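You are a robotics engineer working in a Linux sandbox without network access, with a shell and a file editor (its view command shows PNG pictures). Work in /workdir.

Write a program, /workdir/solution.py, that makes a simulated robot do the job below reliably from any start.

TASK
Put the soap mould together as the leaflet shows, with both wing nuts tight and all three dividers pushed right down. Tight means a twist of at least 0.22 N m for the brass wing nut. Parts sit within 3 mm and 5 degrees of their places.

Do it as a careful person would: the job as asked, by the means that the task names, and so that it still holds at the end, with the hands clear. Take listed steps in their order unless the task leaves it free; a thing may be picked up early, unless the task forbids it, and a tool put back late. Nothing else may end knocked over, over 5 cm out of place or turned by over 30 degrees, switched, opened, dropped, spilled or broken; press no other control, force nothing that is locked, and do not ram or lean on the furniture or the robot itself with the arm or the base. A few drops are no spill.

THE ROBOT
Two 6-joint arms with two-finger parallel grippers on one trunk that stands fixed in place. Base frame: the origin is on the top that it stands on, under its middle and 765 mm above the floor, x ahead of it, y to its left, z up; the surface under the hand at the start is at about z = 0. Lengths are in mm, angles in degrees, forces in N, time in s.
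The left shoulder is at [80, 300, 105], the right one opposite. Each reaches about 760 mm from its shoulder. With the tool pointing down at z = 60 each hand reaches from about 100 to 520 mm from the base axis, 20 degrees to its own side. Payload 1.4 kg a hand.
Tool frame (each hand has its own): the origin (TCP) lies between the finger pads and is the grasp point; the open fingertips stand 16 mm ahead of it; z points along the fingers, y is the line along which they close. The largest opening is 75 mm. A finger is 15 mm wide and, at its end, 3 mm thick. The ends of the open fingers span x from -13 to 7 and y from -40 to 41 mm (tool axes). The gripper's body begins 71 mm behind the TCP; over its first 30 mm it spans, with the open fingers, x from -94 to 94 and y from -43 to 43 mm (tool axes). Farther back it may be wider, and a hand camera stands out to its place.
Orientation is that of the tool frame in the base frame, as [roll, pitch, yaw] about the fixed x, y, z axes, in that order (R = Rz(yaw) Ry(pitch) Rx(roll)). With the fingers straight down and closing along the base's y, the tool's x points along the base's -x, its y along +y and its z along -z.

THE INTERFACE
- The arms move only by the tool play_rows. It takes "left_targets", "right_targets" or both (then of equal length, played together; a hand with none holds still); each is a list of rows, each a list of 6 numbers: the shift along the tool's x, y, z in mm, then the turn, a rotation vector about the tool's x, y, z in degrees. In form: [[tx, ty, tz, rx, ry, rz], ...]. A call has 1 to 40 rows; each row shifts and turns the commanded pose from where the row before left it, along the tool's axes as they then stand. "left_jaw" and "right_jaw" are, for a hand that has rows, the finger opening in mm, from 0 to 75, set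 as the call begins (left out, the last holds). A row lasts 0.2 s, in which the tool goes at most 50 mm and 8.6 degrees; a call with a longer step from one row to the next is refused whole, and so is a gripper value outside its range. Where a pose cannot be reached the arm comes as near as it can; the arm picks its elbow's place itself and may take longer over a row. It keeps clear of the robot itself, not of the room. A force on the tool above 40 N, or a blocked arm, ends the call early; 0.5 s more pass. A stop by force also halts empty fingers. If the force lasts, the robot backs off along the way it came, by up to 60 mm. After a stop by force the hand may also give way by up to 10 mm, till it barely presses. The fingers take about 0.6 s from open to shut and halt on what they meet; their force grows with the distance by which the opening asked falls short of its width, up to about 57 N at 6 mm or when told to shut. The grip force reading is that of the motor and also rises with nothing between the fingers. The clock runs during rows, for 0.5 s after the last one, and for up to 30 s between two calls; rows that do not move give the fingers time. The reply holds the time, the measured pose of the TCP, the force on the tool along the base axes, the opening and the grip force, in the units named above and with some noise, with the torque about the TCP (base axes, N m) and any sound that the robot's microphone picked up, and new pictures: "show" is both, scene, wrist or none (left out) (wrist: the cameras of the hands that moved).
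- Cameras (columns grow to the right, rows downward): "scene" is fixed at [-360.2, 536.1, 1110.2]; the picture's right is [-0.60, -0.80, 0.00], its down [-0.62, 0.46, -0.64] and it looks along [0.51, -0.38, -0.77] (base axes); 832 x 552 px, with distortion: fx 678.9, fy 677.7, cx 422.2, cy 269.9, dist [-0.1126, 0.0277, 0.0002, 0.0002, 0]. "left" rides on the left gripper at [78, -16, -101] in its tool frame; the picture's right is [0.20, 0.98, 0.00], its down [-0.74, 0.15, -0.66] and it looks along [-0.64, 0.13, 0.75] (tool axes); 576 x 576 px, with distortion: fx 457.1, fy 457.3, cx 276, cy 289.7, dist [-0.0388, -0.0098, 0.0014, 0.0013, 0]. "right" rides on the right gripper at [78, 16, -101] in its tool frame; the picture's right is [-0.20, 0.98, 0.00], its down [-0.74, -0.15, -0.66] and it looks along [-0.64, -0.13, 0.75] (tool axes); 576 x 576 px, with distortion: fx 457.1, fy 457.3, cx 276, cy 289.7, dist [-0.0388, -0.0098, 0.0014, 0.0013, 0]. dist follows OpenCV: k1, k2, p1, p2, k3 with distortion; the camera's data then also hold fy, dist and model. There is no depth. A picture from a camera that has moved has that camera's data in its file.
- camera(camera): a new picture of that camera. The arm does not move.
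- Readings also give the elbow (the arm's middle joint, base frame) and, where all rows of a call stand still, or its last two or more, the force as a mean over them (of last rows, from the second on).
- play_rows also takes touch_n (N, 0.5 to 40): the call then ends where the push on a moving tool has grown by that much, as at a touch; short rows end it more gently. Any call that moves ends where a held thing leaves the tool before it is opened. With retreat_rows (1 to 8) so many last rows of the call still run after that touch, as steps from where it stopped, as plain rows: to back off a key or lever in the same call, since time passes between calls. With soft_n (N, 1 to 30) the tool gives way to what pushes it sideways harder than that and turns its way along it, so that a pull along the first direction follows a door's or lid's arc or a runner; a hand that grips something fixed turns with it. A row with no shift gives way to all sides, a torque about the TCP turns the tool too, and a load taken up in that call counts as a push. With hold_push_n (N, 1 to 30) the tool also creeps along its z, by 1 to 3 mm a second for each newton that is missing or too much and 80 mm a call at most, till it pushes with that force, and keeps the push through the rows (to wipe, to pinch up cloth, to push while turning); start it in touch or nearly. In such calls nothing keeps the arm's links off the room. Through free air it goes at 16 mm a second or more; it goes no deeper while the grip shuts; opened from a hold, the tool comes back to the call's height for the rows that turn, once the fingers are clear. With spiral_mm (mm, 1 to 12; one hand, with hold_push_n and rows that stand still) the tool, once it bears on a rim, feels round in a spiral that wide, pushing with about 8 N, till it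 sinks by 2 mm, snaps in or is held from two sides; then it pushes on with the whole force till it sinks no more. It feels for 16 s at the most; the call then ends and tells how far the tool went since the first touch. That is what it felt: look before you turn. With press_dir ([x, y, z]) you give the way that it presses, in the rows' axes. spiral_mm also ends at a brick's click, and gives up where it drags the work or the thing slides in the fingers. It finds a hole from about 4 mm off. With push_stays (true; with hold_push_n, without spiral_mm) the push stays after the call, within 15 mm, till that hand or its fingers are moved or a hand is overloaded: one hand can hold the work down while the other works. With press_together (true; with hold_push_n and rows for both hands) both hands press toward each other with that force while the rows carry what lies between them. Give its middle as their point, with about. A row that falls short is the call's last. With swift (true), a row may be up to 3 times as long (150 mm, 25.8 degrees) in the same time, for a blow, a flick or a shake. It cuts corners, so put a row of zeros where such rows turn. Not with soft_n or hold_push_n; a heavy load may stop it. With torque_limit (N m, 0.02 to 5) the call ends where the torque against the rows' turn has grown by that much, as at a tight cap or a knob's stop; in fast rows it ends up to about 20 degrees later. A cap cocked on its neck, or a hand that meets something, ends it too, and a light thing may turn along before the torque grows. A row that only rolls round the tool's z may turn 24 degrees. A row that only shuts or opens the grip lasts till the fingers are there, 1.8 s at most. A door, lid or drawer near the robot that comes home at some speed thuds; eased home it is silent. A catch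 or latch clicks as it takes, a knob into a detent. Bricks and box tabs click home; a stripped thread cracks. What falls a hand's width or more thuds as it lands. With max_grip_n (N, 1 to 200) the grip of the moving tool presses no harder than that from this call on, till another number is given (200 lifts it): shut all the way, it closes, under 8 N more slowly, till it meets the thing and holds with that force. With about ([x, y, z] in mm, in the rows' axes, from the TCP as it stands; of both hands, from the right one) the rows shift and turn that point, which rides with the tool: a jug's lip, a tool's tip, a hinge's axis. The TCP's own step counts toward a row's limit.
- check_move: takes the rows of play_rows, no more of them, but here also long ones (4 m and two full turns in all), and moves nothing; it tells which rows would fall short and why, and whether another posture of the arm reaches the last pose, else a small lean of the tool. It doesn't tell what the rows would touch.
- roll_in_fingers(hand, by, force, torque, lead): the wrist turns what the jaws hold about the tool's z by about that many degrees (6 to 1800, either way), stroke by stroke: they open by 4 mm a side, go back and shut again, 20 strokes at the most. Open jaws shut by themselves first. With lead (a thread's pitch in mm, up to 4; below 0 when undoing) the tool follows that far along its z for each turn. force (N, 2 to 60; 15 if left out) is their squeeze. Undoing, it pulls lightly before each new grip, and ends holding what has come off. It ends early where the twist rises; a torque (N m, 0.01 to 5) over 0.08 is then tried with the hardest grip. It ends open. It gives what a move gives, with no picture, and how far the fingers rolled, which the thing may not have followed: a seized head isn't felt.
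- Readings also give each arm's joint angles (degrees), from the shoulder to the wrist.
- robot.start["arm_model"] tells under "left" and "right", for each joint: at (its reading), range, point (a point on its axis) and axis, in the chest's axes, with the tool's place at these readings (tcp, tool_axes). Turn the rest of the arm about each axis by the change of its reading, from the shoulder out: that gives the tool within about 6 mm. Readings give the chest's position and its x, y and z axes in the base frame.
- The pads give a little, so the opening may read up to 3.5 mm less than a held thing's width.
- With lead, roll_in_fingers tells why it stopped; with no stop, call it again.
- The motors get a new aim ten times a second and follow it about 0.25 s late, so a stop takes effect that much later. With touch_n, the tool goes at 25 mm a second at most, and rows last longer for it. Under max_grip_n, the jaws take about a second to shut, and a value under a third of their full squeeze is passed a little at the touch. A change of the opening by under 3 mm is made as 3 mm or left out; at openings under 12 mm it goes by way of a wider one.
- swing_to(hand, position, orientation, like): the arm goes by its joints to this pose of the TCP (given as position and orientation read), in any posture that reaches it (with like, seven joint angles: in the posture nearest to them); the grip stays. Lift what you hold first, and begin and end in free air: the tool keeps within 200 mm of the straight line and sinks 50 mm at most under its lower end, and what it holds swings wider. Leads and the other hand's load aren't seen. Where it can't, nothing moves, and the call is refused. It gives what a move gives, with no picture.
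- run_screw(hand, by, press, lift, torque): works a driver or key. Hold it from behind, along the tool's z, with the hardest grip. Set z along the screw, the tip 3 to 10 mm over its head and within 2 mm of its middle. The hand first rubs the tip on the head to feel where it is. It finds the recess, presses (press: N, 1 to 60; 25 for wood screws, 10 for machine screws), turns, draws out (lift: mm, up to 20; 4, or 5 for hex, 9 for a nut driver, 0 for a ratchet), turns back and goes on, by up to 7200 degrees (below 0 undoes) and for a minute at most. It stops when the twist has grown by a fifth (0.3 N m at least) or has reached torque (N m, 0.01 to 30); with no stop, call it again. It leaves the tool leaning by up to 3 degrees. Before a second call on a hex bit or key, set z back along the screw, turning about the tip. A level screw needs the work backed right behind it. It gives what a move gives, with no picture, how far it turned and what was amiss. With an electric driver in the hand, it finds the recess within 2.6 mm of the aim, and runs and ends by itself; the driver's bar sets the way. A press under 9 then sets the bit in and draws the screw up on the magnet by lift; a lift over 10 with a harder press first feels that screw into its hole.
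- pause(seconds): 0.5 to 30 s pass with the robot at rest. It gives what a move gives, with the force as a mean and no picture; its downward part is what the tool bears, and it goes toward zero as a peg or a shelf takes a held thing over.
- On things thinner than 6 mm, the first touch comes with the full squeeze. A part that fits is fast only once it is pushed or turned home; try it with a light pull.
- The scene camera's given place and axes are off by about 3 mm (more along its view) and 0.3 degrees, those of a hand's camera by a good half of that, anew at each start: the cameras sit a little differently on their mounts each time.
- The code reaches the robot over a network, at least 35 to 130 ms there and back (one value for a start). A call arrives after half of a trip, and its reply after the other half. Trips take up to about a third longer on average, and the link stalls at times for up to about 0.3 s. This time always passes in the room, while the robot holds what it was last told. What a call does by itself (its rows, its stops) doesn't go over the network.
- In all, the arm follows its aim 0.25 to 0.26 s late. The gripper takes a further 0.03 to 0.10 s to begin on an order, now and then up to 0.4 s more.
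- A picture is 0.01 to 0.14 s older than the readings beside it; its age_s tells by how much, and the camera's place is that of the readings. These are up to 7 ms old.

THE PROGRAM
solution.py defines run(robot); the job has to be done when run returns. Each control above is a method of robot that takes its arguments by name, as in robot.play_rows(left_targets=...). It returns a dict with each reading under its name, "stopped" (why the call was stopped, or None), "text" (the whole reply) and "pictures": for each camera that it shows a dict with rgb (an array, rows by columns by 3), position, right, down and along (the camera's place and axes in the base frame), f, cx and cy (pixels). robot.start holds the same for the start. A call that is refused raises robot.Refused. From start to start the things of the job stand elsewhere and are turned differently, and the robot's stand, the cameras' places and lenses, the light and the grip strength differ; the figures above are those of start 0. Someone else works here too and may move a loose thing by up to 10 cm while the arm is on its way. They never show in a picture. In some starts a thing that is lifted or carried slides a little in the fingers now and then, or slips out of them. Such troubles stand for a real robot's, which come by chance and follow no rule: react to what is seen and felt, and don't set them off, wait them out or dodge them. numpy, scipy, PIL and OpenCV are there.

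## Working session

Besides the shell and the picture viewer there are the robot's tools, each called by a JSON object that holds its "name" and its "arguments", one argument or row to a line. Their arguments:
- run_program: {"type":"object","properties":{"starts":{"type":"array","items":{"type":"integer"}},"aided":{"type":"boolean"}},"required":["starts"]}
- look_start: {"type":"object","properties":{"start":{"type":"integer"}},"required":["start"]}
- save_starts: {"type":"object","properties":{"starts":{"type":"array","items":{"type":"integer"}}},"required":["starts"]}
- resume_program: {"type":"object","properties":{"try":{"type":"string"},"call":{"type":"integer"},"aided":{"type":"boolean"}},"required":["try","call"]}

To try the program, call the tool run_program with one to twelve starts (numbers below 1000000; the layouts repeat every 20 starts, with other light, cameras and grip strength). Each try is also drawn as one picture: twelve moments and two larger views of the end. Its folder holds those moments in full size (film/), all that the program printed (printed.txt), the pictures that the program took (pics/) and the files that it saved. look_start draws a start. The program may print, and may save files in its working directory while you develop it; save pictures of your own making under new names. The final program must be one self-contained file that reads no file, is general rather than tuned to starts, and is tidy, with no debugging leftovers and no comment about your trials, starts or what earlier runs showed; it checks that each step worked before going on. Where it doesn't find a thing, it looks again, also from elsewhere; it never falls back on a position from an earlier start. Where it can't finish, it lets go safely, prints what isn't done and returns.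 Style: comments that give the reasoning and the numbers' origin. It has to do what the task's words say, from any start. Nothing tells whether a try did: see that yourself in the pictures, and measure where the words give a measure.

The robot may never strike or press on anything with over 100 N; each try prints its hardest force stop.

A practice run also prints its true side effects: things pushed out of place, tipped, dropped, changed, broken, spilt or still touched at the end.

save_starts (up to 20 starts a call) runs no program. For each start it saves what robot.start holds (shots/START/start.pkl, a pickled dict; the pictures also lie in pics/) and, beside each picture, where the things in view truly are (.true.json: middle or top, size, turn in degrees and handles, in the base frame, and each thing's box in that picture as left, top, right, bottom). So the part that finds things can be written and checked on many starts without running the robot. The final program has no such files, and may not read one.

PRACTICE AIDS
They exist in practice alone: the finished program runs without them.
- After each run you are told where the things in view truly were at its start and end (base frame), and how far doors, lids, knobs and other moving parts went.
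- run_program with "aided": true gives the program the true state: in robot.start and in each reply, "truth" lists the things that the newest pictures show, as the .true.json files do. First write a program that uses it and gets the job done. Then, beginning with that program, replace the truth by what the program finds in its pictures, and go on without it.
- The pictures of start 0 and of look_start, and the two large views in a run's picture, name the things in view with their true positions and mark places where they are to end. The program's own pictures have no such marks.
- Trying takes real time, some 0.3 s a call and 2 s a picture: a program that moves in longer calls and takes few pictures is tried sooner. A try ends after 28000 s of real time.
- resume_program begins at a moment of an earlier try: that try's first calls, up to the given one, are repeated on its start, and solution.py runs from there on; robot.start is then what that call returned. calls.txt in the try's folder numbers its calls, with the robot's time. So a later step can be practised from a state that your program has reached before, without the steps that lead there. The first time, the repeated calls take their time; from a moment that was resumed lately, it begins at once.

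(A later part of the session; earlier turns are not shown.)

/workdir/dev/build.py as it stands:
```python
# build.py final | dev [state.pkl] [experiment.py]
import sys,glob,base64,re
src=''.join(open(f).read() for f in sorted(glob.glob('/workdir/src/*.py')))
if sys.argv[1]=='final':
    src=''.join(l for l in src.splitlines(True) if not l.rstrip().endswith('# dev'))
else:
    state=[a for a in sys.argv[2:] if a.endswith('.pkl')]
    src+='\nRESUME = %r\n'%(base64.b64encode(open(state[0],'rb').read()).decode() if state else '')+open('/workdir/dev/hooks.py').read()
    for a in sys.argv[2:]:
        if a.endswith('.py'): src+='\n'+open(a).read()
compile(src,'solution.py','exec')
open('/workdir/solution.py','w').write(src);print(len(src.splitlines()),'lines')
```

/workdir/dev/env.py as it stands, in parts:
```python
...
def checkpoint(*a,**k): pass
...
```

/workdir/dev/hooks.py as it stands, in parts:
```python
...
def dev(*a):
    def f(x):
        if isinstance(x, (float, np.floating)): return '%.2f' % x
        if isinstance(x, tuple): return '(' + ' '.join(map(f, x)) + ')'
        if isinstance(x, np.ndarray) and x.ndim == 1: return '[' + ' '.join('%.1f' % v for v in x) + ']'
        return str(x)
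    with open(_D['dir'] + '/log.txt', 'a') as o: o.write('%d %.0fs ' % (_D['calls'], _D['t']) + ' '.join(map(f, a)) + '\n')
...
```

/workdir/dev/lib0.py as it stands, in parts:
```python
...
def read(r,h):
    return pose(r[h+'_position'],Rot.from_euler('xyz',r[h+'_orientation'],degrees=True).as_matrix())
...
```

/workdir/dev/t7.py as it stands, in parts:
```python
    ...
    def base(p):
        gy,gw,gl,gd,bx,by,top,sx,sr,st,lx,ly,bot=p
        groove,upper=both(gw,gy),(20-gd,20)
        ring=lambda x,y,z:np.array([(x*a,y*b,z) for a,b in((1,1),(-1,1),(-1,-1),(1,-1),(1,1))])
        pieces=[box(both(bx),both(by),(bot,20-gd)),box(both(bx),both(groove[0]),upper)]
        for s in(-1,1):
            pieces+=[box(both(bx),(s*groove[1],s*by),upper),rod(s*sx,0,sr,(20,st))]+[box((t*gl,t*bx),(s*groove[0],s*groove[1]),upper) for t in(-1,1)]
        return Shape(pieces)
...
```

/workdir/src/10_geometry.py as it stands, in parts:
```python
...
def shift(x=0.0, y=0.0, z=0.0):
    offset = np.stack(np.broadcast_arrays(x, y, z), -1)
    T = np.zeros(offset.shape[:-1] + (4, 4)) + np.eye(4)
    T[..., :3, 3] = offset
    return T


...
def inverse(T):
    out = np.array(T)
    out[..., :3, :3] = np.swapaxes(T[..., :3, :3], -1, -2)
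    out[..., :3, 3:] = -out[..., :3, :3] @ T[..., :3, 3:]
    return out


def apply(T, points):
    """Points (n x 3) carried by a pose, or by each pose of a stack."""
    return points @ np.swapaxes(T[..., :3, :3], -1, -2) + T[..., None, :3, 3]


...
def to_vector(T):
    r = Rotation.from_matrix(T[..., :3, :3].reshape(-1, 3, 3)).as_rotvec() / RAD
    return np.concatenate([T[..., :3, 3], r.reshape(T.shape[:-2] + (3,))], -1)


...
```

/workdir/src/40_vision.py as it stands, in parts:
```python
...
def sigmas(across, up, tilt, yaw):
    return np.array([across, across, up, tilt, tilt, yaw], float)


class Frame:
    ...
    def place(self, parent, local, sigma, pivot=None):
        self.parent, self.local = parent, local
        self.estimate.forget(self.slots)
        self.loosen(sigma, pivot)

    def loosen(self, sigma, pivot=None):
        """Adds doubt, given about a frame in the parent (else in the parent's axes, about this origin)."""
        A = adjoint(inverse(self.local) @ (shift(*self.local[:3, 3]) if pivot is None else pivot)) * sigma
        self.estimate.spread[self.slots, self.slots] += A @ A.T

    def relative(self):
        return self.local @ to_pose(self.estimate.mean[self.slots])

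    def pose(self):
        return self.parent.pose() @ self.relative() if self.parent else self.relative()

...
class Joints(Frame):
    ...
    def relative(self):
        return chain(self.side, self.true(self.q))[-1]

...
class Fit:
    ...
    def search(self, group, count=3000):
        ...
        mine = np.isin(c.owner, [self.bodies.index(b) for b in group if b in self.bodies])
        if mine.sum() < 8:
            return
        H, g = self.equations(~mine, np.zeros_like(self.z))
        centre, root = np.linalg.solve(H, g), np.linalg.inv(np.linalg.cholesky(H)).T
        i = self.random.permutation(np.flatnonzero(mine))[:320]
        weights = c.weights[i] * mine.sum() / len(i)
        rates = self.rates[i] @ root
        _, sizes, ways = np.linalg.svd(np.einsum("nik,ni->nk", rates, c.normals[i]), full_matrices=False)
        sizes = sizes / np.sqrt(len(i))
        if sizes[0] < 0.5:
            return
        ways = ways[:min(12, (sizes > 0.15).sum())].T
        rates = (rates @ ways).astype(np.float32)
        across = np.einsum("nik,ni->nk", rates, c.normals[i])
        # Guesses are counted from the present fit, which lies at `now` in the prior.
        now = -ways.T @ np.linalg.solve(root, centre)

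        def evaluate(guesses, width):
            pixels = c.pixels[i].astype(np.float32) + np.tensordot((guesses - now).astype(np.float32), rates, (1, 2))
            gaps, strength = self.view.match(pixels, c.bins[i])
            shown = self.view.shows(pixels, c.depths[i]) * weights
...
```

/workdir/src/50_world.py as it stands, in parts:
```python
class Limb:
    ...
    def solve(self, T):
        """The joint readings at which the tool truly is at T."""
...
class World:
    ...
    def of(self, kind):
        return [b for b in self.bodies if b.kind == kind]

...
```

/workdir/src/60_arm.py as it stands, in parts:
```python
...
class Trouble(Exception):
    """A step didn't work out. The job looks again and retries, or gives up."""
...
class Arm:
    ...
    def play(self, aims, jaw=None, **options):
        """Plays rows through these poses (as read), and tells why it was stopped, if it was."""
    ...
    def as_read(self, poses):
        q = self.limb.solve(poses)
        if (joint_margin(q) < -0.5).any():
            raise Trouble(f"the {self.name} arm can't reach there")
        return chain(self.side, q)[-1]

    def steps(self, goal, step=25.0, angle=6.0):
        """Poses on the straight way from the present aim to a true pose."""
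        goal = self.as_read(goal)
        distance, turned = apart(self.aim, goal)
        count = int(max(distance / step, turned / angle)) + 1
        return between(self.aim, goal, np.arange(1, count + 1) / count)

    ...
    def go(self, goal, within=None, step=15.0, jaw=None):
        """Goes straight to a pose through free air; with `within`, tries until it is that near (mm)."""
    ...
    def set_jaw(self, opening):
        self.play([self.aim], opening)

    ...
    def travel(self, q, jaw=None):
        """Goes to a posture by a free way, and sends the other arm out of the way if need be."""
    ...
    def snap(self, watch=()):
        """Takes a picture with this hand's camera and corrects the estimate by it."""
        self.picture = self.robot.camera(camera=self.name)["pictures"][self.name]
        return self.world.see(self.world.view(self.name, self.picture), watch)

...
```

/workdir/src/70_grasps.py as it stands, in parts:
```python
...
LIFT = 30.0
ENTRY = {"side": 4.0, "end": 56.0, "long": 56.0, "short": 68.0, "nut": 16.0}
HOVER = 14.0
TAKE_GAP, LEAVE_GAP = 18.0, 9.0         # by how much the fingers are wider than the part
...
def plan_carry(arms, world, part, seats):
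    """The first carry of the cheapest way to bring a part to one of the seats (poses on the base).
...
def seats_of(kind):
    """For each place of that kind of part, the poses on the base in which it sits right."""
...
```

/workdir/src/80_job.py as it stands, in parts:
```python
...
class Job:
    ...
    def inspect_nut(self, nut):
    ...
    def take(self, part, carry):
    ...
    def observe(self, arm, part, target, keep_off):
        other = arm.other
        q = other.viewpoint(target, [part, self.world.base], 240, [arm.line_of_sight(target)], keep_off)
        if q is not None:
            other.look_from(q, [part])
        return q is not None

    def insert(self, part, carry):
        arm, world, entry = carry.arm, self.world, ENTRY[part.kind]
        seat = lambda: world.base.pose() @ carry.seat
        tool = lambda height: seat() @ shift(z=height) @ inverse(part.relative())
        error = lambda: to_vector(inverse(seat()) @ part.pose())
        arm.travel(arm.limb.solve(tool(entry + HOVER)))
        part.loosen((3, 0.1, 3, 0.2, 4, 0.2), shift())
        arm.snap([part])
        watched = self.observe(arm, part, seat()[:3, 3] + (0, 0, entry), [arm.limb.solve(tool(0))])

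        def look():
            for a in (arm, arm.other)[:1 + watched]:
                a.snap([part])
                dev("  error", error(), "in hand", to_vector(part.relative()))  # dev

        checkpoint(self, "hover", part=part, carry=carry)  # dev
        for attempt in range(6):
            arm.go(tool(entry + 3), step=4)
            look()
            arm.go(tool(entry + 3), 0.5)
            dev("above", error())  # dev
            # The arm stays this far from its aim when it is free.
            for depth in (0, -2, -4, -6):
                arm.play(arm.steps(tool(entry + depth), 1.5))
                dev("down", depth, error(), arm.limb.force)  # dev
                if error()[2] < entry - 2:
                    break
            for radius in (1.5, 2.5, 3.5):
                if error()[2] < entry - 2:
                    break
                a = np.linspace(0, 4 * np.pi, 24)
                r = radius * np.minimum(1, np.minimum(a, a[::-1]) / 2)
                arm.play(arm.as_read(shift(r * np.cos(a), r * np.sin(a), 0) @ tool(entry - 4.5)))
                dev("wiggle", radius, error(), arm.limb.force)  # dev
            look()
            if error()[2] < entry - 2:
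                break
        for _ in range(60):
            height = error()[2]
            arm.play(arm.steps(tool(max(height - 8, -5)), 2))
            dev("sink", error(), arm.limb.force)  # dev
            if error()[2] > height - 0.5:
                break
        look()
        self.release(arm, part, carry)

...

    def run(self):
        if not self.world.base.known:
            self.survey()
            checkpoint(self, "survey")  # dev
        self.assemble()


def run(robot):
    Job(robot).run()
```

View /workdir/v/a.png

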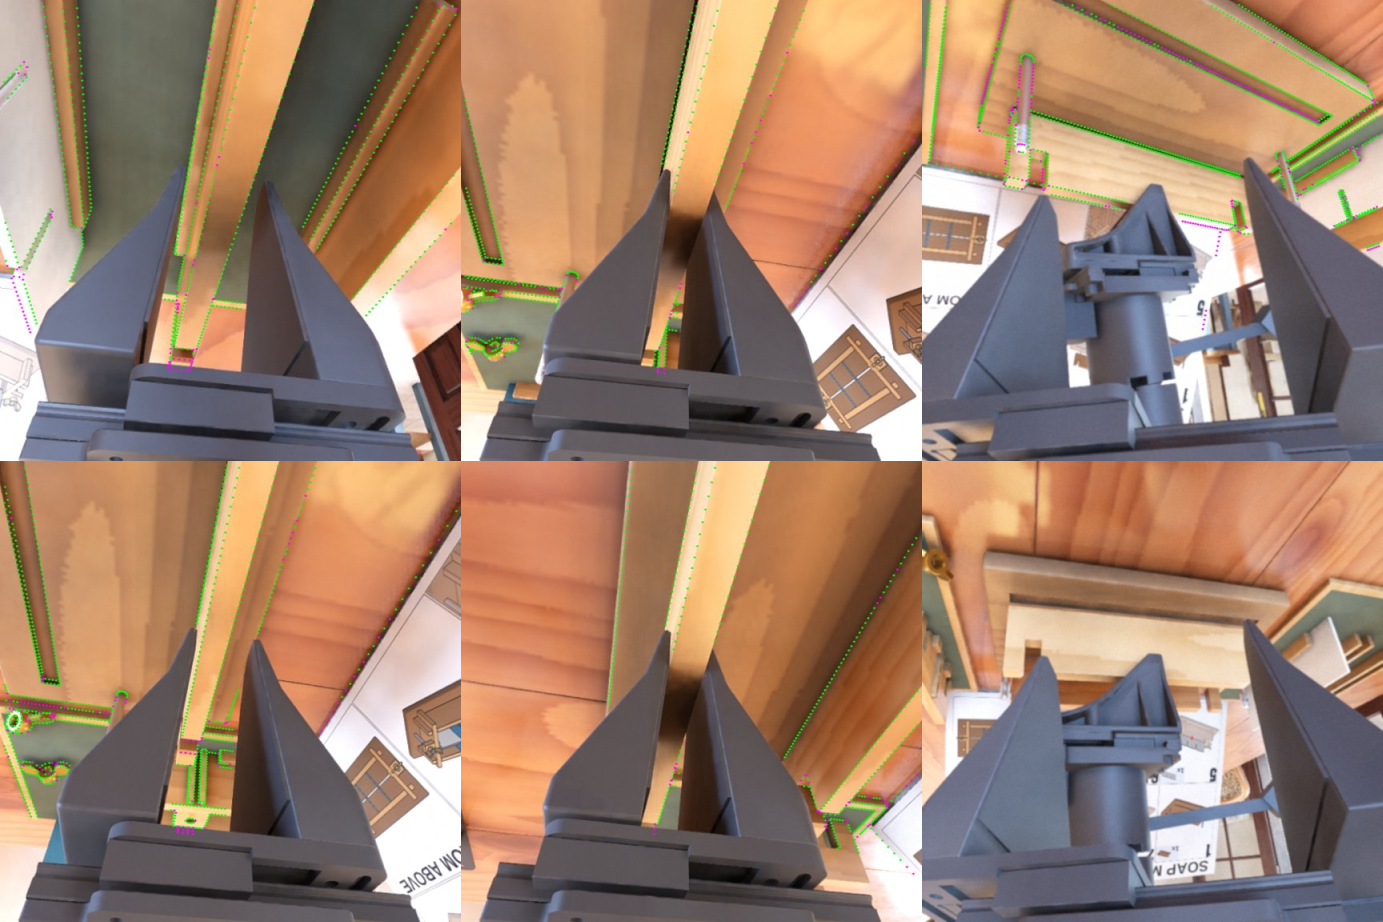

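```bash
cd /workdir && python3 - <<'EOF'
p='src/40_vision.py';s=open(p).read()
s=s.replace('''        _, sizes, ways = np.linalg.svd(np.einsum("nik,ni->nk", rates, c.normals[i]), full_matrices=False)
        sizes = sizes / np.sqrt(len(i))
        if sizes[0] < 0.5:
            return
        ways = ways[:min(12, (sizes > 0.15).sum())].T
''','''        # Only the few directions that move these edges are searched; sizes are in pixels.
        across = np.einsum("nik,ni->nk", rates, c.normals[i])
        squares, ways = np.linalg.eigh(across.T @ across / len(i))
        sizes = np.sqrt(squares[::-1].clip(0))
        if sizes[0] < 0.5:
            return
        ways = ways[:, ::-1][:, :min(12, (sizes > 0.15).sum())]
''')
open(p,'w').write(s)
p='src/80_job.py';s=open(p).read()
a=s.index('    def insert(self');b=s.index('    def run(self)')
s=s[:a]+'''    def insert(self, part, carry):
        arm, world = carry.arm, self.world
        seat = lambda: world.base.pose() @ carry.seat
        tool = lambda height: seat() @ shift(z=height) @ inverse(part.relative())
        error = lambda: to_vector(inverse(seat()) @ part.pose())
        arm.travel(arm.limb.solve(tool(ENTRY[part.kind] + HOVER)))
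        part.loosen((3, 0.1, 3, 0.2, 4, 0.2), shift())
        arm.snap([part])
        watched = self.observe(arm, part, seat()[:3, 3] + (0, 0, ENTRY[part.kind]), [arm.limb.solve(tool(0))])

        def look():
            for a in (arm, arm.other)[:1 + watched]:
                a.snap([part])
                dev("  error", error(), "in hand", to_vector(part.relative()))  # dev

        checkpoint(self, "hover", part=part, carry=carry)  # dev
        for attempt in range(6):
            height = max(error()[2] + 4, 7) if attempt else ENTRY[part.kind] + 3
            arm.go(tool(min(height, ENTRY[part.kind] + 3)), step=4)
            look()
            arm.go(tool(min(height, ENTRY[part.kind] + 3)), 0.6)
            dev("above", error())  # dev
            radii = [1.5, 2.5, 3.5]
            while True:
                height = error()[2]
                arm.play(arm.steps(tool(max(height - 7, -5)), 2))
                dev("sink", error(), arm.limb.force)  # dev
                if error()[2] < height - 1.5:
                    continue
                if error()[2] < 1.2 or not radii:
                    break
                a = np.linspace(0, 4 * np.pi, 24)
                r = radii.pop(0) * np.minimum(1, np.minimum(a, a[::-1]) / 2)
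                arm.play(arm.as_read(shift(r * np.cos(a), r * np.sin(a), 0) @ tool(error()[2] - 4.5)))
                dev("wiggle", error(), arm.limb.force)  # dev
            world.base.loosen(sigmas(0.7, 0, 0, 0.3))
            part.loosen((0.7, 0.3, 0.7, 0.5, 1, 0.5), shift())
            look()
            if error()[2] < 1.5:
                break
        self.release(arm, part, carry, world.base)
        for a in self.arms[::-arm.side]:
            a.snap([part])
            dev("  seated", to_vector(inverse(carry.seat) @ part.relative()))  # dev

    def release(self, arm, part, carry, support):
        arm.play(arm.steps(shift(z=-1) @ arm.pose(), 2))
        part.place(support, inverse(support.pose()) @ part.pose() if support else part.pose(), sigmas(1.5, 1.5, 1.5, 1))
        arm.load = None
        arm.set_jaw(carry.width + LEAVE_GAP)
        arm.go(shift(z=LIFT + 12) @ arm.pose(), step=6)

    def set_down(self, part, carry):
        arm, world = carry.arm, self.world
        floor = carry.place[2, 3] + apply(shift(*-carry.place[:3, 3]) @ carry.place, part.shape.corners)[:, 2].min()
        tool = lambda height: shift(z=height) @ carry.place @ inverse(part.relative())
        height = lambda: apply(part.pose(), part.shape.corners)[:, 2].min() - floor
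        arm.travel(arm.limb.solve(tool(LIFT)))
        part.loosen((3, 0.1, 3, 0.2, 4, 0.2), shift())
        arm.snap([part])
        arm.go(tool(8), step=6)
        arm.snap([part])
        for _ in range(6):
            before = height()
            arm.play(arm.steps(tool(before - 6), 2))
            dev("lower", height(), arm.limb.force)  # dev
            if height() > before - 1.5:
                break
        self.release(arm, part, carry, None)
        if part.kind == "nut":
            self.inspect_nut(part)
        else:
            arm.snap([part])
        dev("  set down", to_vector(inverse(carry.place) @ part.pose()))  # dev

    def fit(self, kind, seats):
        plans = []
        for part in self.world.of(kind):
            if not part.done:
                try:
                    plans.append((plan_carry(self.arms, self.world, part, seats), part))
                except Trouble as trouble:
                    dev(trouble)  # dev
        carry, part = min(plans, key=lambda plan: plan[0].cost)
        dev("carry", part.kind, carry.arm.name, carry.cost, carry.seat is not None, to_vector(carry.grasp), to_vector(carry.place))  # dev
        self.take(part, carry)
        if carry.seat is None:
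            self.set_down(part, carry)
        elif kind == "nut":
            self.screw_on(part, carry)
        else:
            self.insert(part, carry)
        part.done = carry.seat is not None

    def screw_on(self, part, carry):
        checkpoint(self, "nut", part=part, carry=carry)  # dev
        raise Trouble("todo")

    def assemble(self):
        for kind in ("side", "end", "long", "short", "nut"):
            for number, seats in enumerate(seats_of(kind)):
                while sum(part.done for part in self.world.of(kind)) <= number:
                    self.fit(kind, seats)
                    checkpoint(self, kind)  # dev

'''+s[b:]
open(p,'w').write(s)
EOF
python3 dev/build.py dev runs/006_start0/state_56_side.pkl
```

```text
1772 lines
```

{"name": "resume_program", "arguments": {
  "try": "006_start0",
  "call": 56
}}

```text
start 0: the program ran to its end; ended at 750 s after 390 calls; force stops 0; side effects: none; picture: runs/007_start0/film.png
truly, at the start (base frame, mm): soap mould base middle [294.0, 11.0, 46.0], turned -87.0 degrees; soap mould side middle [306.0, 361.0, 38.0], turned 3.0 degrees; soap mould end middle [375.0, -204.0, 36.0], turned -87.0 degrees; short soap divider middle [282.0, -349.0, 42.0], turned 3.0 degrees; soap mould side middle [310.0, 292.0, 38.0], turned 3.0 degrees; soap mould end middle [378.0, -274.0, 36.0], turned -87.0 degrees; short soap divider middle [407.0, -342.0, 42.0], turned 3.0 degrees; long soap divider middle [313.0, 222.0, 42.0], turned 3.0 degrees; brass wing nut middle [224.0, -171.0, 16.0], turned 41.0 degrees; brass wing nut middle [235.0, -241.0, 17.0], turned -167.0 degrees; right soap mould parts board middle [338.0, -268.0, 12.0], turned -87.0 degrees; left soap mould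 parts board middle [309.0, 292.0, 12.0], turned -87.0 degrees; soap mould leaflet middle [564.0, 24.0, 133.0], turned -86.0 degrees
truly, at the end (base frame, mm): soap mould base middle [294.0, 11.0, 46.0], turned -87.0 degrees; soap mould side middle [243.0, 9.0, 46.0], turned -87.0 degrees; soap mould end middle [289.0, 124.0, 48.0], turned 93.0 degrees; short soap divider middle [293.0, 41.0, 54.0], turned 3.0 degrees; soap mould side middle [345.0, 14.0, 46.0], turned -87.0 degrees; soap mould end middle [300.0, -102.0, 48.0], turned -87.0 degrees; short soap divider middle [296.0, -21.0, 54.0], turned 3.0 degrees; long soap divider middle [294.0, 10.0, 54.0], turned -87.0 degrees; brass wing nut middle [224.0, -171.0, 16.0], turned 41.0 degrees; brass wing nut middle [90.0, 118.0, 8.0], turned 67.0 degrees; left soap mould parts board middle [309.0, 292.0, 12.0], turned -87.0 degrees; soap mould leaflet middle [564.0, 24.0, 133.0], turned -86.0 degrees; right soap mould parts board middle [338.0, -268.0, 12.0], turned -87.0 degrees
Traceback (most recent call last):
  File "solution.py", line 1767, in run
    else: job.run()
          ~~~~~~~^^
  File "solution.py", line 1691, in run
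    self.assemble()
    ~~~~~~~~~~~~~^^
  File "solution.py", line 1684, in assemble
    self.fit(kind, seats)
    ~~~~~~~~^^^^^^^^^^^^^
  File "solution.py", line 1667, in fit
    self.take(part, carry)
    ~~~~~~~~~^^^^^^^^^^^^^
  File "solution.py", line 1550, in take
    shown, share = arm.snap([part])[part]
                   ~~~~~~~~~~~~~~~~^^^^^^
KeyError: <<run_path>.Body object at 0x7f118c98f110>
```

```bash
cd /workdir && grep -v "  see " runs/007_start0/log.txt | sed 's/ in hand.*//' | cut -c1-130 | awk '/sink/{n++; if(n%2==0 && $0 !~ / -0\.| 0\.[0-9] /) next} {print}' | head -210
```

```text
56 0s carry side left 0.00 True [-2.0 0.0 55.0 0.0 180.0 0.0] [247.9 9.1 15.7 -0.0 -0.0 -87.0]
65 111s gripped [0.1 0.2 0.4 0.1 0.2 -0.0] 11.40
72 132s CHECKPOINT hover real 156s
74 135s   error [0.1 -0.5 6.2 -0.4 0.3 0.1]
75 135s   error [0.3 -0.5 6.1 -0.3 0.3 0.1]
79 140s above [0.0 0.1 5.8 0.1 0.1 -0.2]
80 141s sink [-2.7 -1.0 2.2 0.2 0.2 -0.2] [2.5 -6.8 7.3]
81 142s sink [-2.6 -1.1 1.2 0.4 -0.0 -0.2] [1.5 -5.3 14.6]
82 142s   error [-2.9 -0.3 1.3 0.5 0.3 -0.3]
83 142s   error [-3.7 -0.4 2.1 0.5 0.7 -0.2]
85 145s   error [-1.5 1.1 6.2 0.4 0.2 -0.2]
86 145s   error [-1.2 1.1 5.7 0.4 0.2 -0.1]
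88 148s above [0.2 0.5 6.9 0.2 -0.1 -0.1]
89 150s sink [-0.5 0.1 4.0 0.2 -0.2 -0.0] [-3.0 3.9 3.4]
90 151s sink [-0.5 0.3 3.6 0.2 0.0 -0.0] [-0.4 1.7 8.9]
91 156s wiggle [-0.5 0.2 3.9 0.1 0.1 -0.0] [0.9 -1.6 6.7]
92 157s sink [-0.8 0.4 3.7 0.1 0.1 0.1] [2.2 -4.7 11.8]
93 162s wiggle [-0.7 0.3 3.9 0.1 0.0 0.3] [1.1 -2.0 8.1]
94 164s sink [-0.4 0.0 3.2 0.3 -0.3 0.3] [1.1 -2.1 12.6]
95 169s wiggle [-0.7 0.1 3.4 0.2 -0.1 0.3] [2.5 -4.1 10.2]
96 170s sink [-0.6 0.4 2.9 0.4 -0.4 0.4] [1.2 -5.1 15.1]
97 170s   error [-0.4 1.5 2.8 0.6 -0.5 0.4]
98 170s   error [-0.8 1.6 4.0 0.7 -0.2 0.6]
100 172s   error [0.5 -0.5 8.5 0.1 -0.3 0.2]
101 172s   error [0.6 -0.5 8.3 0.1 -0.4 0.2]
105 177s above [0.7 -0.4 6.6 0.1 -0.1 0.1]
106 179s sink [-2.1 -0.3 3.0 -0.2 0.3 -0.1] [0.1 -1.6 3.9]
107 180s sink [-2.3 -0.3 2.2 -0.1 0.2 -0.1] [2.6 -6.5 12.6]
108 185s wiggle [-2.4 -0.2 2.2 -0.2 0.3 -0.1] [1.4 -3.8 10.7]
109 186s sink [-2.4 -0.2 1.7 -0.1 0.1 -0.1] [-2.0 1.3 11.1]
110 192s wiggle [-2.4 -0.5 2.1 -0.1 0.2 -0.1] [2.2 -6.9 11.9]
111 193s sink [-2.3 -0.7 1.6 -0.0 0.2 -0.2] [1.8 -4.4 15.5]
112 198s wiggle [-2.7 -0.1 1.7 -0.2 0.4 -0.0] [1.1 -5.1 12.7]
113 199s sink [-2.5 -0.0 1.2 -0.1 0.2 -0.0] [1.5 -5.7 17.2]
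114 199s   error [-2.8 0.8 1.1 -0.2 0.6 -0.2]
115 199s   error [-3.1 0.8 2.1 -0.1 0.9 -0.0]
117 202s   error [-1.3 1.3 5.9 -0.3 0.6 0.1]
118 202s   error [-1.2 1.3 5.6 -0.3 0.5 0.1]
122 207s above [0.5 0.5 7.8 -0.0 -0.2 -0.1]
123 208s sink [-1.8 -0.7 3.2 -0.0 0.2 -0.2] [0.7 1.8 0.6]
124 209s sink [-2.0 -0.6 2.6 -0.0 0.2 -0.2] [2.6 -5.1 10.6]
125 215s wiggle [-1.7 -1.1 2.6 0.1 0.3 -0.1] [1.8 -1.4 6.4]
126 216s sink [-2.0 -0.7 2.1 0.1 0.3 -0.1] [-0.3 -0.2 10.5]
127 221s wiggle [-2.3 -0.1 2.6 -0.0 0.2 0.0] [1.7 -4.4 9.0]
128 222s sink [-2.0 -0.6 2.4 -0.0 0.2 -0.1] [2.9 -5.4 10.8]
129 228s wiggle [-1.5 -0.2 2.5 0.1 0.2 0.0] [2.8 -7.3 9.4]
130 229s sink [-1.6 -0.2 2.1 0.1 0.1 0.0] [2.3 -5.9 10.9]
131 229s   error [-2.2 -0.5 2.0 0.2 0.5 -0.2]
132 229s   error [-2.4 -0.5 2.6 0.2 0.8 -0.1]
134 231s   error [-0.3 0.4 6.3 0.3 0.3 -0.1]
135 231s   error [-0.4 0.4 6.2 0.3 0.3 -0.0]
139 236s above [-0.7 -0.5 7.3 -0.1 -0.1 -0.1]
140 237s sink [-0.1 -0.3 3.0 0.0 -0.3 -0.1] [1.3 -2.2 1.5]
141 238s sink [0.3 -0.8 0.3 -0.1 -0.2 -0.2] [1.8 -3.9 7.5]
142 239s sink [0.3 -0.6 0.1 0.0 -0.3 -0.2] [2.2 -5.7 10.0]
143 239s   error [0.0 -0.5 0.2 0.0 -0.3 -0.2]
144 239s   error [0.2 -0.6 0.7 -0.0 -0.2 -0.1]
148 246s   seated [0.3 -1.0 1.4 -0.4 -0.4 -0.3]
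149 246s   seated [0.2 -1.0 1.3 -0.5 -0.3 -0.1]
149 246s CHECKPOINT side real 373s
149 246s carry end right 1.91 True [-0.0 -31.5 57.5 -122.0 122.0 10.7] [303.8 -87.1 19.4 -0.0 -0.0 2.8]
157 260s gripped [0.4 0.1 -0.3 -0.0 0.0 -0.0] 27.00
164 278s CHECKPOINT hover real 427s
166 280s   error [-0.9 -0.6 58.8 -0.1 0.2 0.2]
167 280s   error [-0.9 -0.5 58.8 -0.1 0.2 0.2]
171 285s above [0.2 -0.1 58.3 0.1 0.0 -0.1]
172 287s sink [-0.2 0.5 52.8 -0.2 -0.2 0.1] [1.2 0.0 1.8]
173 288s sink [0.3 0.1 47.4 -0.2 -0.2 0.0] [0.8 1.1 1.8]
174 289s sink [0.0 0.5 42.2 -0.2 -0.1 0.0] [0.8 -1.0 0.9]
175 290s sink [0.3 0.3 37.0 -0.2 -0.1 0.0] [-0.3 -0.4 0.7]
176 292s sink [-0.1 1.1 32.0 -0.2 -0.0 0.0] [0.5 -0.3 0.9]
177 293s sink [0.1 0.4 25.8 -0.3 0.1 0.1] [0.3 0.5 0.4]
178 294s sink [0.2 0.0 19.7 -0.3 -0.0 -0.1] [0.7 1.1 0.6]
179 296s sink [-0.1 0.5 14.5 -0.3 -0.0 0.0] [1.6 1.2 1.0]
180 297s sink [-0.5 0.5 9.1 -0.4 -0.0 0.1] [1.7 0.0 0.1]
181 298s sink [-0.5 0.6 3.8 -0.3 -0.1 0.1] [-1.8 -1.8 0.3]
182 299s sink [-0.2 0.0 0.3 -0.3 -0.2 0.1] [4.8 2.0 10.5]
183 300s sink [-0.4 0.1 0.1 -0.3 -0.1 0.1] [1.3 -0.4 12.3]
184 300s   error [0.0 -0.1 0.7 -0.1 -0.1 0.0]
185 300s   error [-0.1 -0.2 0.8 -0.1 -0.1 0.0]
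189 307s   seated [-0.1 -0.0 0.8 -0.3 -0.0 0.0]
190 307s   seated [-0.1 0.0 0.8 -0.1 -0.1 -0.0]
190 307s CHECKPOINT end real 482s
190 307s carry end right 14.60 False [0.0 -18.0 58.0 127.3 127.3 -0.0] [150.0 0.0 0.0 0.0 0.0 100.0]
198 326s gripped [-0.3 0.5 -0.3 0.2 -0.3 0.0] 29.10
206 346s lower 0.36 [1.8 0.9 2.9]
207 347s lower -1.32 [4.0 3.1 17.3]
208 348s lower -1.82 [4.6 1.6 21.1]
212 352s   set down [0.4 0.4 0.6 0.1 -0.0 0.1]
212 352s CHECKPOINT end real 546s
212 352s carry end left 1.60 True [-0.0 -30.8 57.8 -124.7 124.7 5.4] [294.0 111.3 19.4 -0.0 0.0 -177.1]
221 374s gripped [-0.4 0.2 0.1 0.1 -0.0 -0.1] 28.80
227 388s CHECKPOINT hover real 596s
229 390s   error [-0.4 -0.4 60.5 0.4 0.1 -0.1]
230 390s   error [-0.3 -0.5 60.7 0.4 0.1 -0.1]
234 395s above [-0.7 0.5 59.0 0.1 0.1 0.2]
235 396s sink [0.2 0.6 52.6 -0.0 0.0 0.1] [3.4 -2.6 1.8]
236 398s sink [-0.6 0.4 46.5 0.1 0.1 0.2] [0.9 -1.2 1.2]
237 399s sink [-0.8 0.1 40.9 0.1 0.1 0.2] [1.0 -0.5 1.2]
238 400s sink [0.1 -0.4 34.8 0.0 0.0 0.2] [1.0 -0.8 1.0]
239 402s sink [-1.1 0.4 29.6 0.1 0.1 0.2] [0.0 1.0 0.7]
240 403s sink [-0.2 -0.6 24.3 0.0 0.1 0.2] [-0.8 -0.5 0.8]
241 404s sink [-0.5 -0.7 18.5 -0.1 0.0 0.2] [-0.5 1.6 0.1]
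242 405s sink [-0.5 -0.3 13.3 0.0 0.1 0.1] [-0.4 0.3 0.8]
243 407s sink [-0.7 -0.2 7.5 0.0 0.1 0.1] [0.0 0.6 1.3]
244 408s sink [-0.7 -0.2 2.1 0.0 0.1 0.1] [0.5 0.2 1.6]
245 409s sink [-0.5 -1.1 0.4 -0.3 0.0 0.2] [1.7 -2.7 10.3]
246 410s sink [-0.2 -1.1 0.1 -0.2 0.1 0.1] [2.1 -1.3 13.0]
247 410s   error [-0.2 -0.8 0.5 0.6 0.2 0.1]
248 410s   error [-0.0 -0.8 0.4 0.5 0.2 0.1]
252 416s   seated [0.2 -0.8 0.5 -0.4 0.1 0.2]
253 416s   seated [-0.1 -0.7 0.5 0.1 0.2 0.1]
253 416s CHECKPOINT end real 653s
253 416s carry long left 0.49 True [-3.5 0.0 64.5 0.0 170.0 0.0] [298.8 11.4 19.6 -0.0 0.0 -87.0]
262 430s gripped [-0.0 0.6 0.8 0.0 0.1 -0.2] 3.00
269 450s CHECKPOINT hover real 722s
271 452s   error [-0.6 1.1 56.2 0.3 0.2 0.1]
272 452s   error [-0.9 1.0 56.3 0.3 0.3 0.1]
276 457s above [-0.5 -0.3 58.8 -0.0 0.3 -0.0]
277 458s sink [-1.0 -0.9 51.7 -0.4 0.4 0.0] [0.9 -2.0 -0.5]
278 460s sink [-1.1 0.0 44.3 -0.3 0.3 0.1] [2.1 -2.2 1.1]
279 461s sink [-1.6 -0.6 37.0 -0.4 0.4 0.0] [3.4 -4.3 2.1]
280 463s sink [-1.3 -0.7 30.1 -0.3 0.4 0.1] [3.2 -4.8 1.2]
281 464s sink [-1.4 -0.6 23.0 -0.3 0.3 0.1] [1.6 -2.7 1.4]
282 466s sink [-0.9 -0.1 15.7 -0.3 0.2 0.1] [0.6 -1.0 2.3]
283 467s sink [-1.4 -0.6 9.0 -0.3 0.2 0.1] [2.1 -2.4 1.0]
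284 468s sink [-1.3 -0.1 3.1 -0.2 0.1 0.1] [1.2 -2.9 0.6]
285 470s sink [-0.9 -0.1 -0.2 -0.2 -0.3 0.2] [3.2 -4.1 9.9]
286 470s sink [-0.9 -0.5 -0.5 -0.1 -0.2 0.1] [2.9 -4.1 12.7]
287 470s   error [-0.7 -0.0 -0.2 0.1 -0.4 0.1]
288 470s   error [-0.8 -0.1 0.5 0.0 -0.3 0.2]
292 477s   seated [-1.0 0.4 0.9 -0.6 -0.2 0.3]
293 477s   seated [-0.7 0.0 1.3 0.1 -0.3 0.2]
293 477s CHECKPOINT long real 791s
293 477s carry short right 3.88 True [-28.0 0.0 65.8 0.0 160.0 0.0] [300.4 -19.9 19.7 -0.0 0.1 3.0]
301 491s gripped [-0.1 0.5 -0.3 -0.2 0.0 -0.1] 3.00
308 509s CHECKPOINT hover real 854s
310 511s   error [0.1 -1.1 71.9 -0.2 0.2 -0.2]
311 511s   error [0.1 -1.1 71.9 -0.2 0.1 -0.2]
315 516s above [0.2 0.1 71.3 0.1 -0.1 0.0]
316 518s sink [-1.9 -0.5 63.3 -0.2 0.2 0.0] [2.9 3.8 1.2]
317 519s sink [-1.6 0.0 56.8 -0.1 0.1 0.0] [2.4 3.9 5.1]
318 521s sink [-0.0 -0.0 56.2 0.2 -0.4 0.0] [0.9 3.0 12.5]
319 526s wiggle [2.0 -1.1 55.4 -0.1 -0.8 -0.4] [-2.9 -2.2 2.1]
320 527s sink [1.7 -1.1 54.4 0.1 -1.0 -0.3] [-2.1 1.4 12.4]
321 533s wiggle [3.0 -0.5 54.8 0.2 -1.1 -0.4] [-2.6 -2.9 4.4]
322 534s sink [3.2 -0.5 54.6 0.1 -1.3 -0.4] [-0.8 -0.1 8.7]
323 539s wiggle [5.1 0.2 54.3 0.1 -1.5 -0.5] [-2.6 -3.8 2.4]
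324 540s sink [5.2 0.5 54.0 0.1 -1.6 -0.5] [-0.7 -0.1 9.0]
325 540s   error [5.7 1.1 54.6 0.1 -1.7 -0.6]
326 540s   error [5.6 1.1 55.0 0.1 -2.0 -0.5]
328 544s   error [0.1 1.5 59.9 0.2 -0.6 -0.4]
329 544s   error [-0.2 1.5 59.7 0.2 -0.6 -0.3]
330 546s above [0.4 0.4 59.3 0.2 -0.2 -0.1]
331 548s sink [1.4 -0.2 56.1 0.2 -0.5 -0.1] [-0.3 2.0 8.8]
332 548s sink [1.7 -0.3 55.3 0.2 -0.9 -0.0] [-0.8 2.0 13.1]
333 554s wiggle [4.0 0.5 55.1 0.3 -1.2 0.0] [-3.9 -3.4 5.2]
334 555s sink [4.1 0.2 54.6 0.3 -1.2 0.0] [-1.4 1.1 12.1]
335 560s wiggle [4.8 0.6 54.7 0.4 -1.5 0.0] [-3.0 -2.8 5.9]
336 562s sink [5.1 0.4 54.4 0.4 -1.5 0.0] [-1.1 0.9 12.8]
337 567s wiggle [5.9 1.1 54.7 0.6 -1.7 -0.1] [-0.1 1.9 8.2]
338 568s sink [6.4 1.0 54.2 0.5 -1.7 -0.2] [0.1 1.3 11.1]
339 568s   error [7.3 1.3 54.7 0.4 -1.7 -0.3]
340 568s   error [7.3 1.3 55.2 0.5 -2.1 -0.2]
342 571s   error [-0.6 0.3 59.2 0.1 -0.2 -0.1]
343 571s   error [-0.7 0.3 59.0 0.1 -0.1 -0.0]
344 573s above [0.3 0.6 59.0 0.2 -0.1 -0.1]
345 575s sink [-1.8 -0.7 52.5 -0.4 0.4 0.0] [0.2 0.7 1.8]
346 576s sink [-1.8 -0.9 45.6 -0.4 0.4 0.0] [0.5 0.7 1.4]
347 578s sink [-1.6 -1.0 38.1 -0.5 0.4 -0.0] [0.5 0.7 0.1]
348 579s sink [-0.9 -0.6 30.7 -0.3 0.3 -0.1] [1.8 2.9 0.1]
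349 580s sink [-1.8 0.3 23.5 -0.2 0.4 0.2] [1.1 1.0 1.7]
350 582s sink [-1.9 0.3 16.5 -0.2 0.3 0.1] [-0.3 1.0 1.0]
351 583s sink [-1.7 0.3 10.3 -0.1 0.3 0.1] [0.3 0.6 1.8]
352 585s sink [-2.1 0.2 3.4 -0.1 0.3 0.1] [-0.9 0.7 0.9]
353 586s sink [-1.0 -0.4 0.6 -0.1 -0.0 0.1] [1.0 2.8 13.8]
354 587s sink [-1.5 -0.1 0.4 -0.1 -0.0 0.2] [1.1 1.9 15.7]
355 587s   error [-1.0 0.4 0.9 0.1 -0.1 0.0]
356 587s   error [-1.3 0.3 0.8 0.1 0.0 0.1]
360 593s   seated [-1.6 1.0 0.8 0.3 0.1 -0.0]
361 593s   seated [-1.3 0.5 0.7 0.2 0.1 0.2]
361 593s CHECKPOINT short real 1139s
361 593s carry short right 4.86 True [17.4 0.0 65.3 0.0 155.0 0.0] [297.5 41.8 19.6 0.0 0.1 3.0]
370 606s gripped [0.9 -0.6 0.4 -0.1 0.4 0.0] 3.00
377 624s CHECKPOINT hover real 1204s
379 627s   error [-0.3 -0.1 69.0 -0.3 0.5 0.0]
380 627s   error [-0.2 -0.0 68.7 -0.3 0.6 0.0]
384 632s above [0.4 -0.4 70.3 -0.1 -0.2 -0.2]
385 633s sink [0.3 -1.0 62.5 -0.2 -0.1 -0.2] [2.3 5.2 1.8]
386 634s sink [-0.2 -0.4 56.2 -0.1 -0.2 -0.1] [2.8 5.0 4.8]
387 636s sink [1.1 -1.6 54.4 0.1 -0.7 -0.3] [0.1 3.0 11.7]
388 637s sink [1.2 -1.6 54.2 0.1 -0.8 -0.3] [-0.5 1.8 11.8]
389 642s wiggle [1.7 -1.5 54.3 0.0 -1.0 -0.2] [-3.2 -1.9 6.7]
390 643s sink [1.3 -1.4 54.1 0.0 -1.0 -0.1] [-0.5 1.5 12.2]
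391 649s wiggle [1.2 -0.8 54.5 0.1 -1.0 -0.1] [-3.6 -6.7 3.5]
392 650s sink [1.5 -1.0 54.2 0.2 -1.0 -0.2] [0.3 3.4 11.1]
393 655s wiggle [1.2 -0.4 54.3 0.2 -1.0 -0.2] [-2.4 -1.9 6.0]
394 656s sink [1.5 -0.9 54.0 0.3 -1.1 -0.2] [0.1 1.7 12.2]
395 656s   error [1.8 -0.7 55.1 0.4 -1.1 -0.1]
396 656s   error [1.2 -0.6 55.6 0.4 -1.0 -0.2]
398 658s   error [1.7 0.6 59.7 0.1 -0.9 -0.1]
399 658s   error [1.7 0.7 59.5 0.1 -0.9 -0.2]
401 661s above [0.1 0.4 59.7 -0.0 -0.1 -0.2]
402 662s sink [-0.3 -1.3 52.3 -0.4 0.3 -0.2] [2.0 2.8 1.5]
403 664s sink [0.1 -0.9 46.0 -0.4 0.3 -0.2] [1.5 2.4 1.7]
404 665s sink [0.5 -0.7 39.1 -0.4 0.3 -0.2] [0.7 2.4 2.2]
405 666s sink [-0.3 -0.1 30.4 -0.3 0.3 -0.2] [3.2 7.0 1.7]
406 668s sink [-1.1 0.3 22.0 -0.2 0.4 -0.2] [4.1 5.4 1.2]
407 670s sink [-1.1 0.2 13.8 -0.2 0.4 -0.2] [3.7 7.1 1.6]
408 671s sink [-1.2 0.2 6.9 -0.1 0.4 -0.1] [2.4 3.9 0.9]
```

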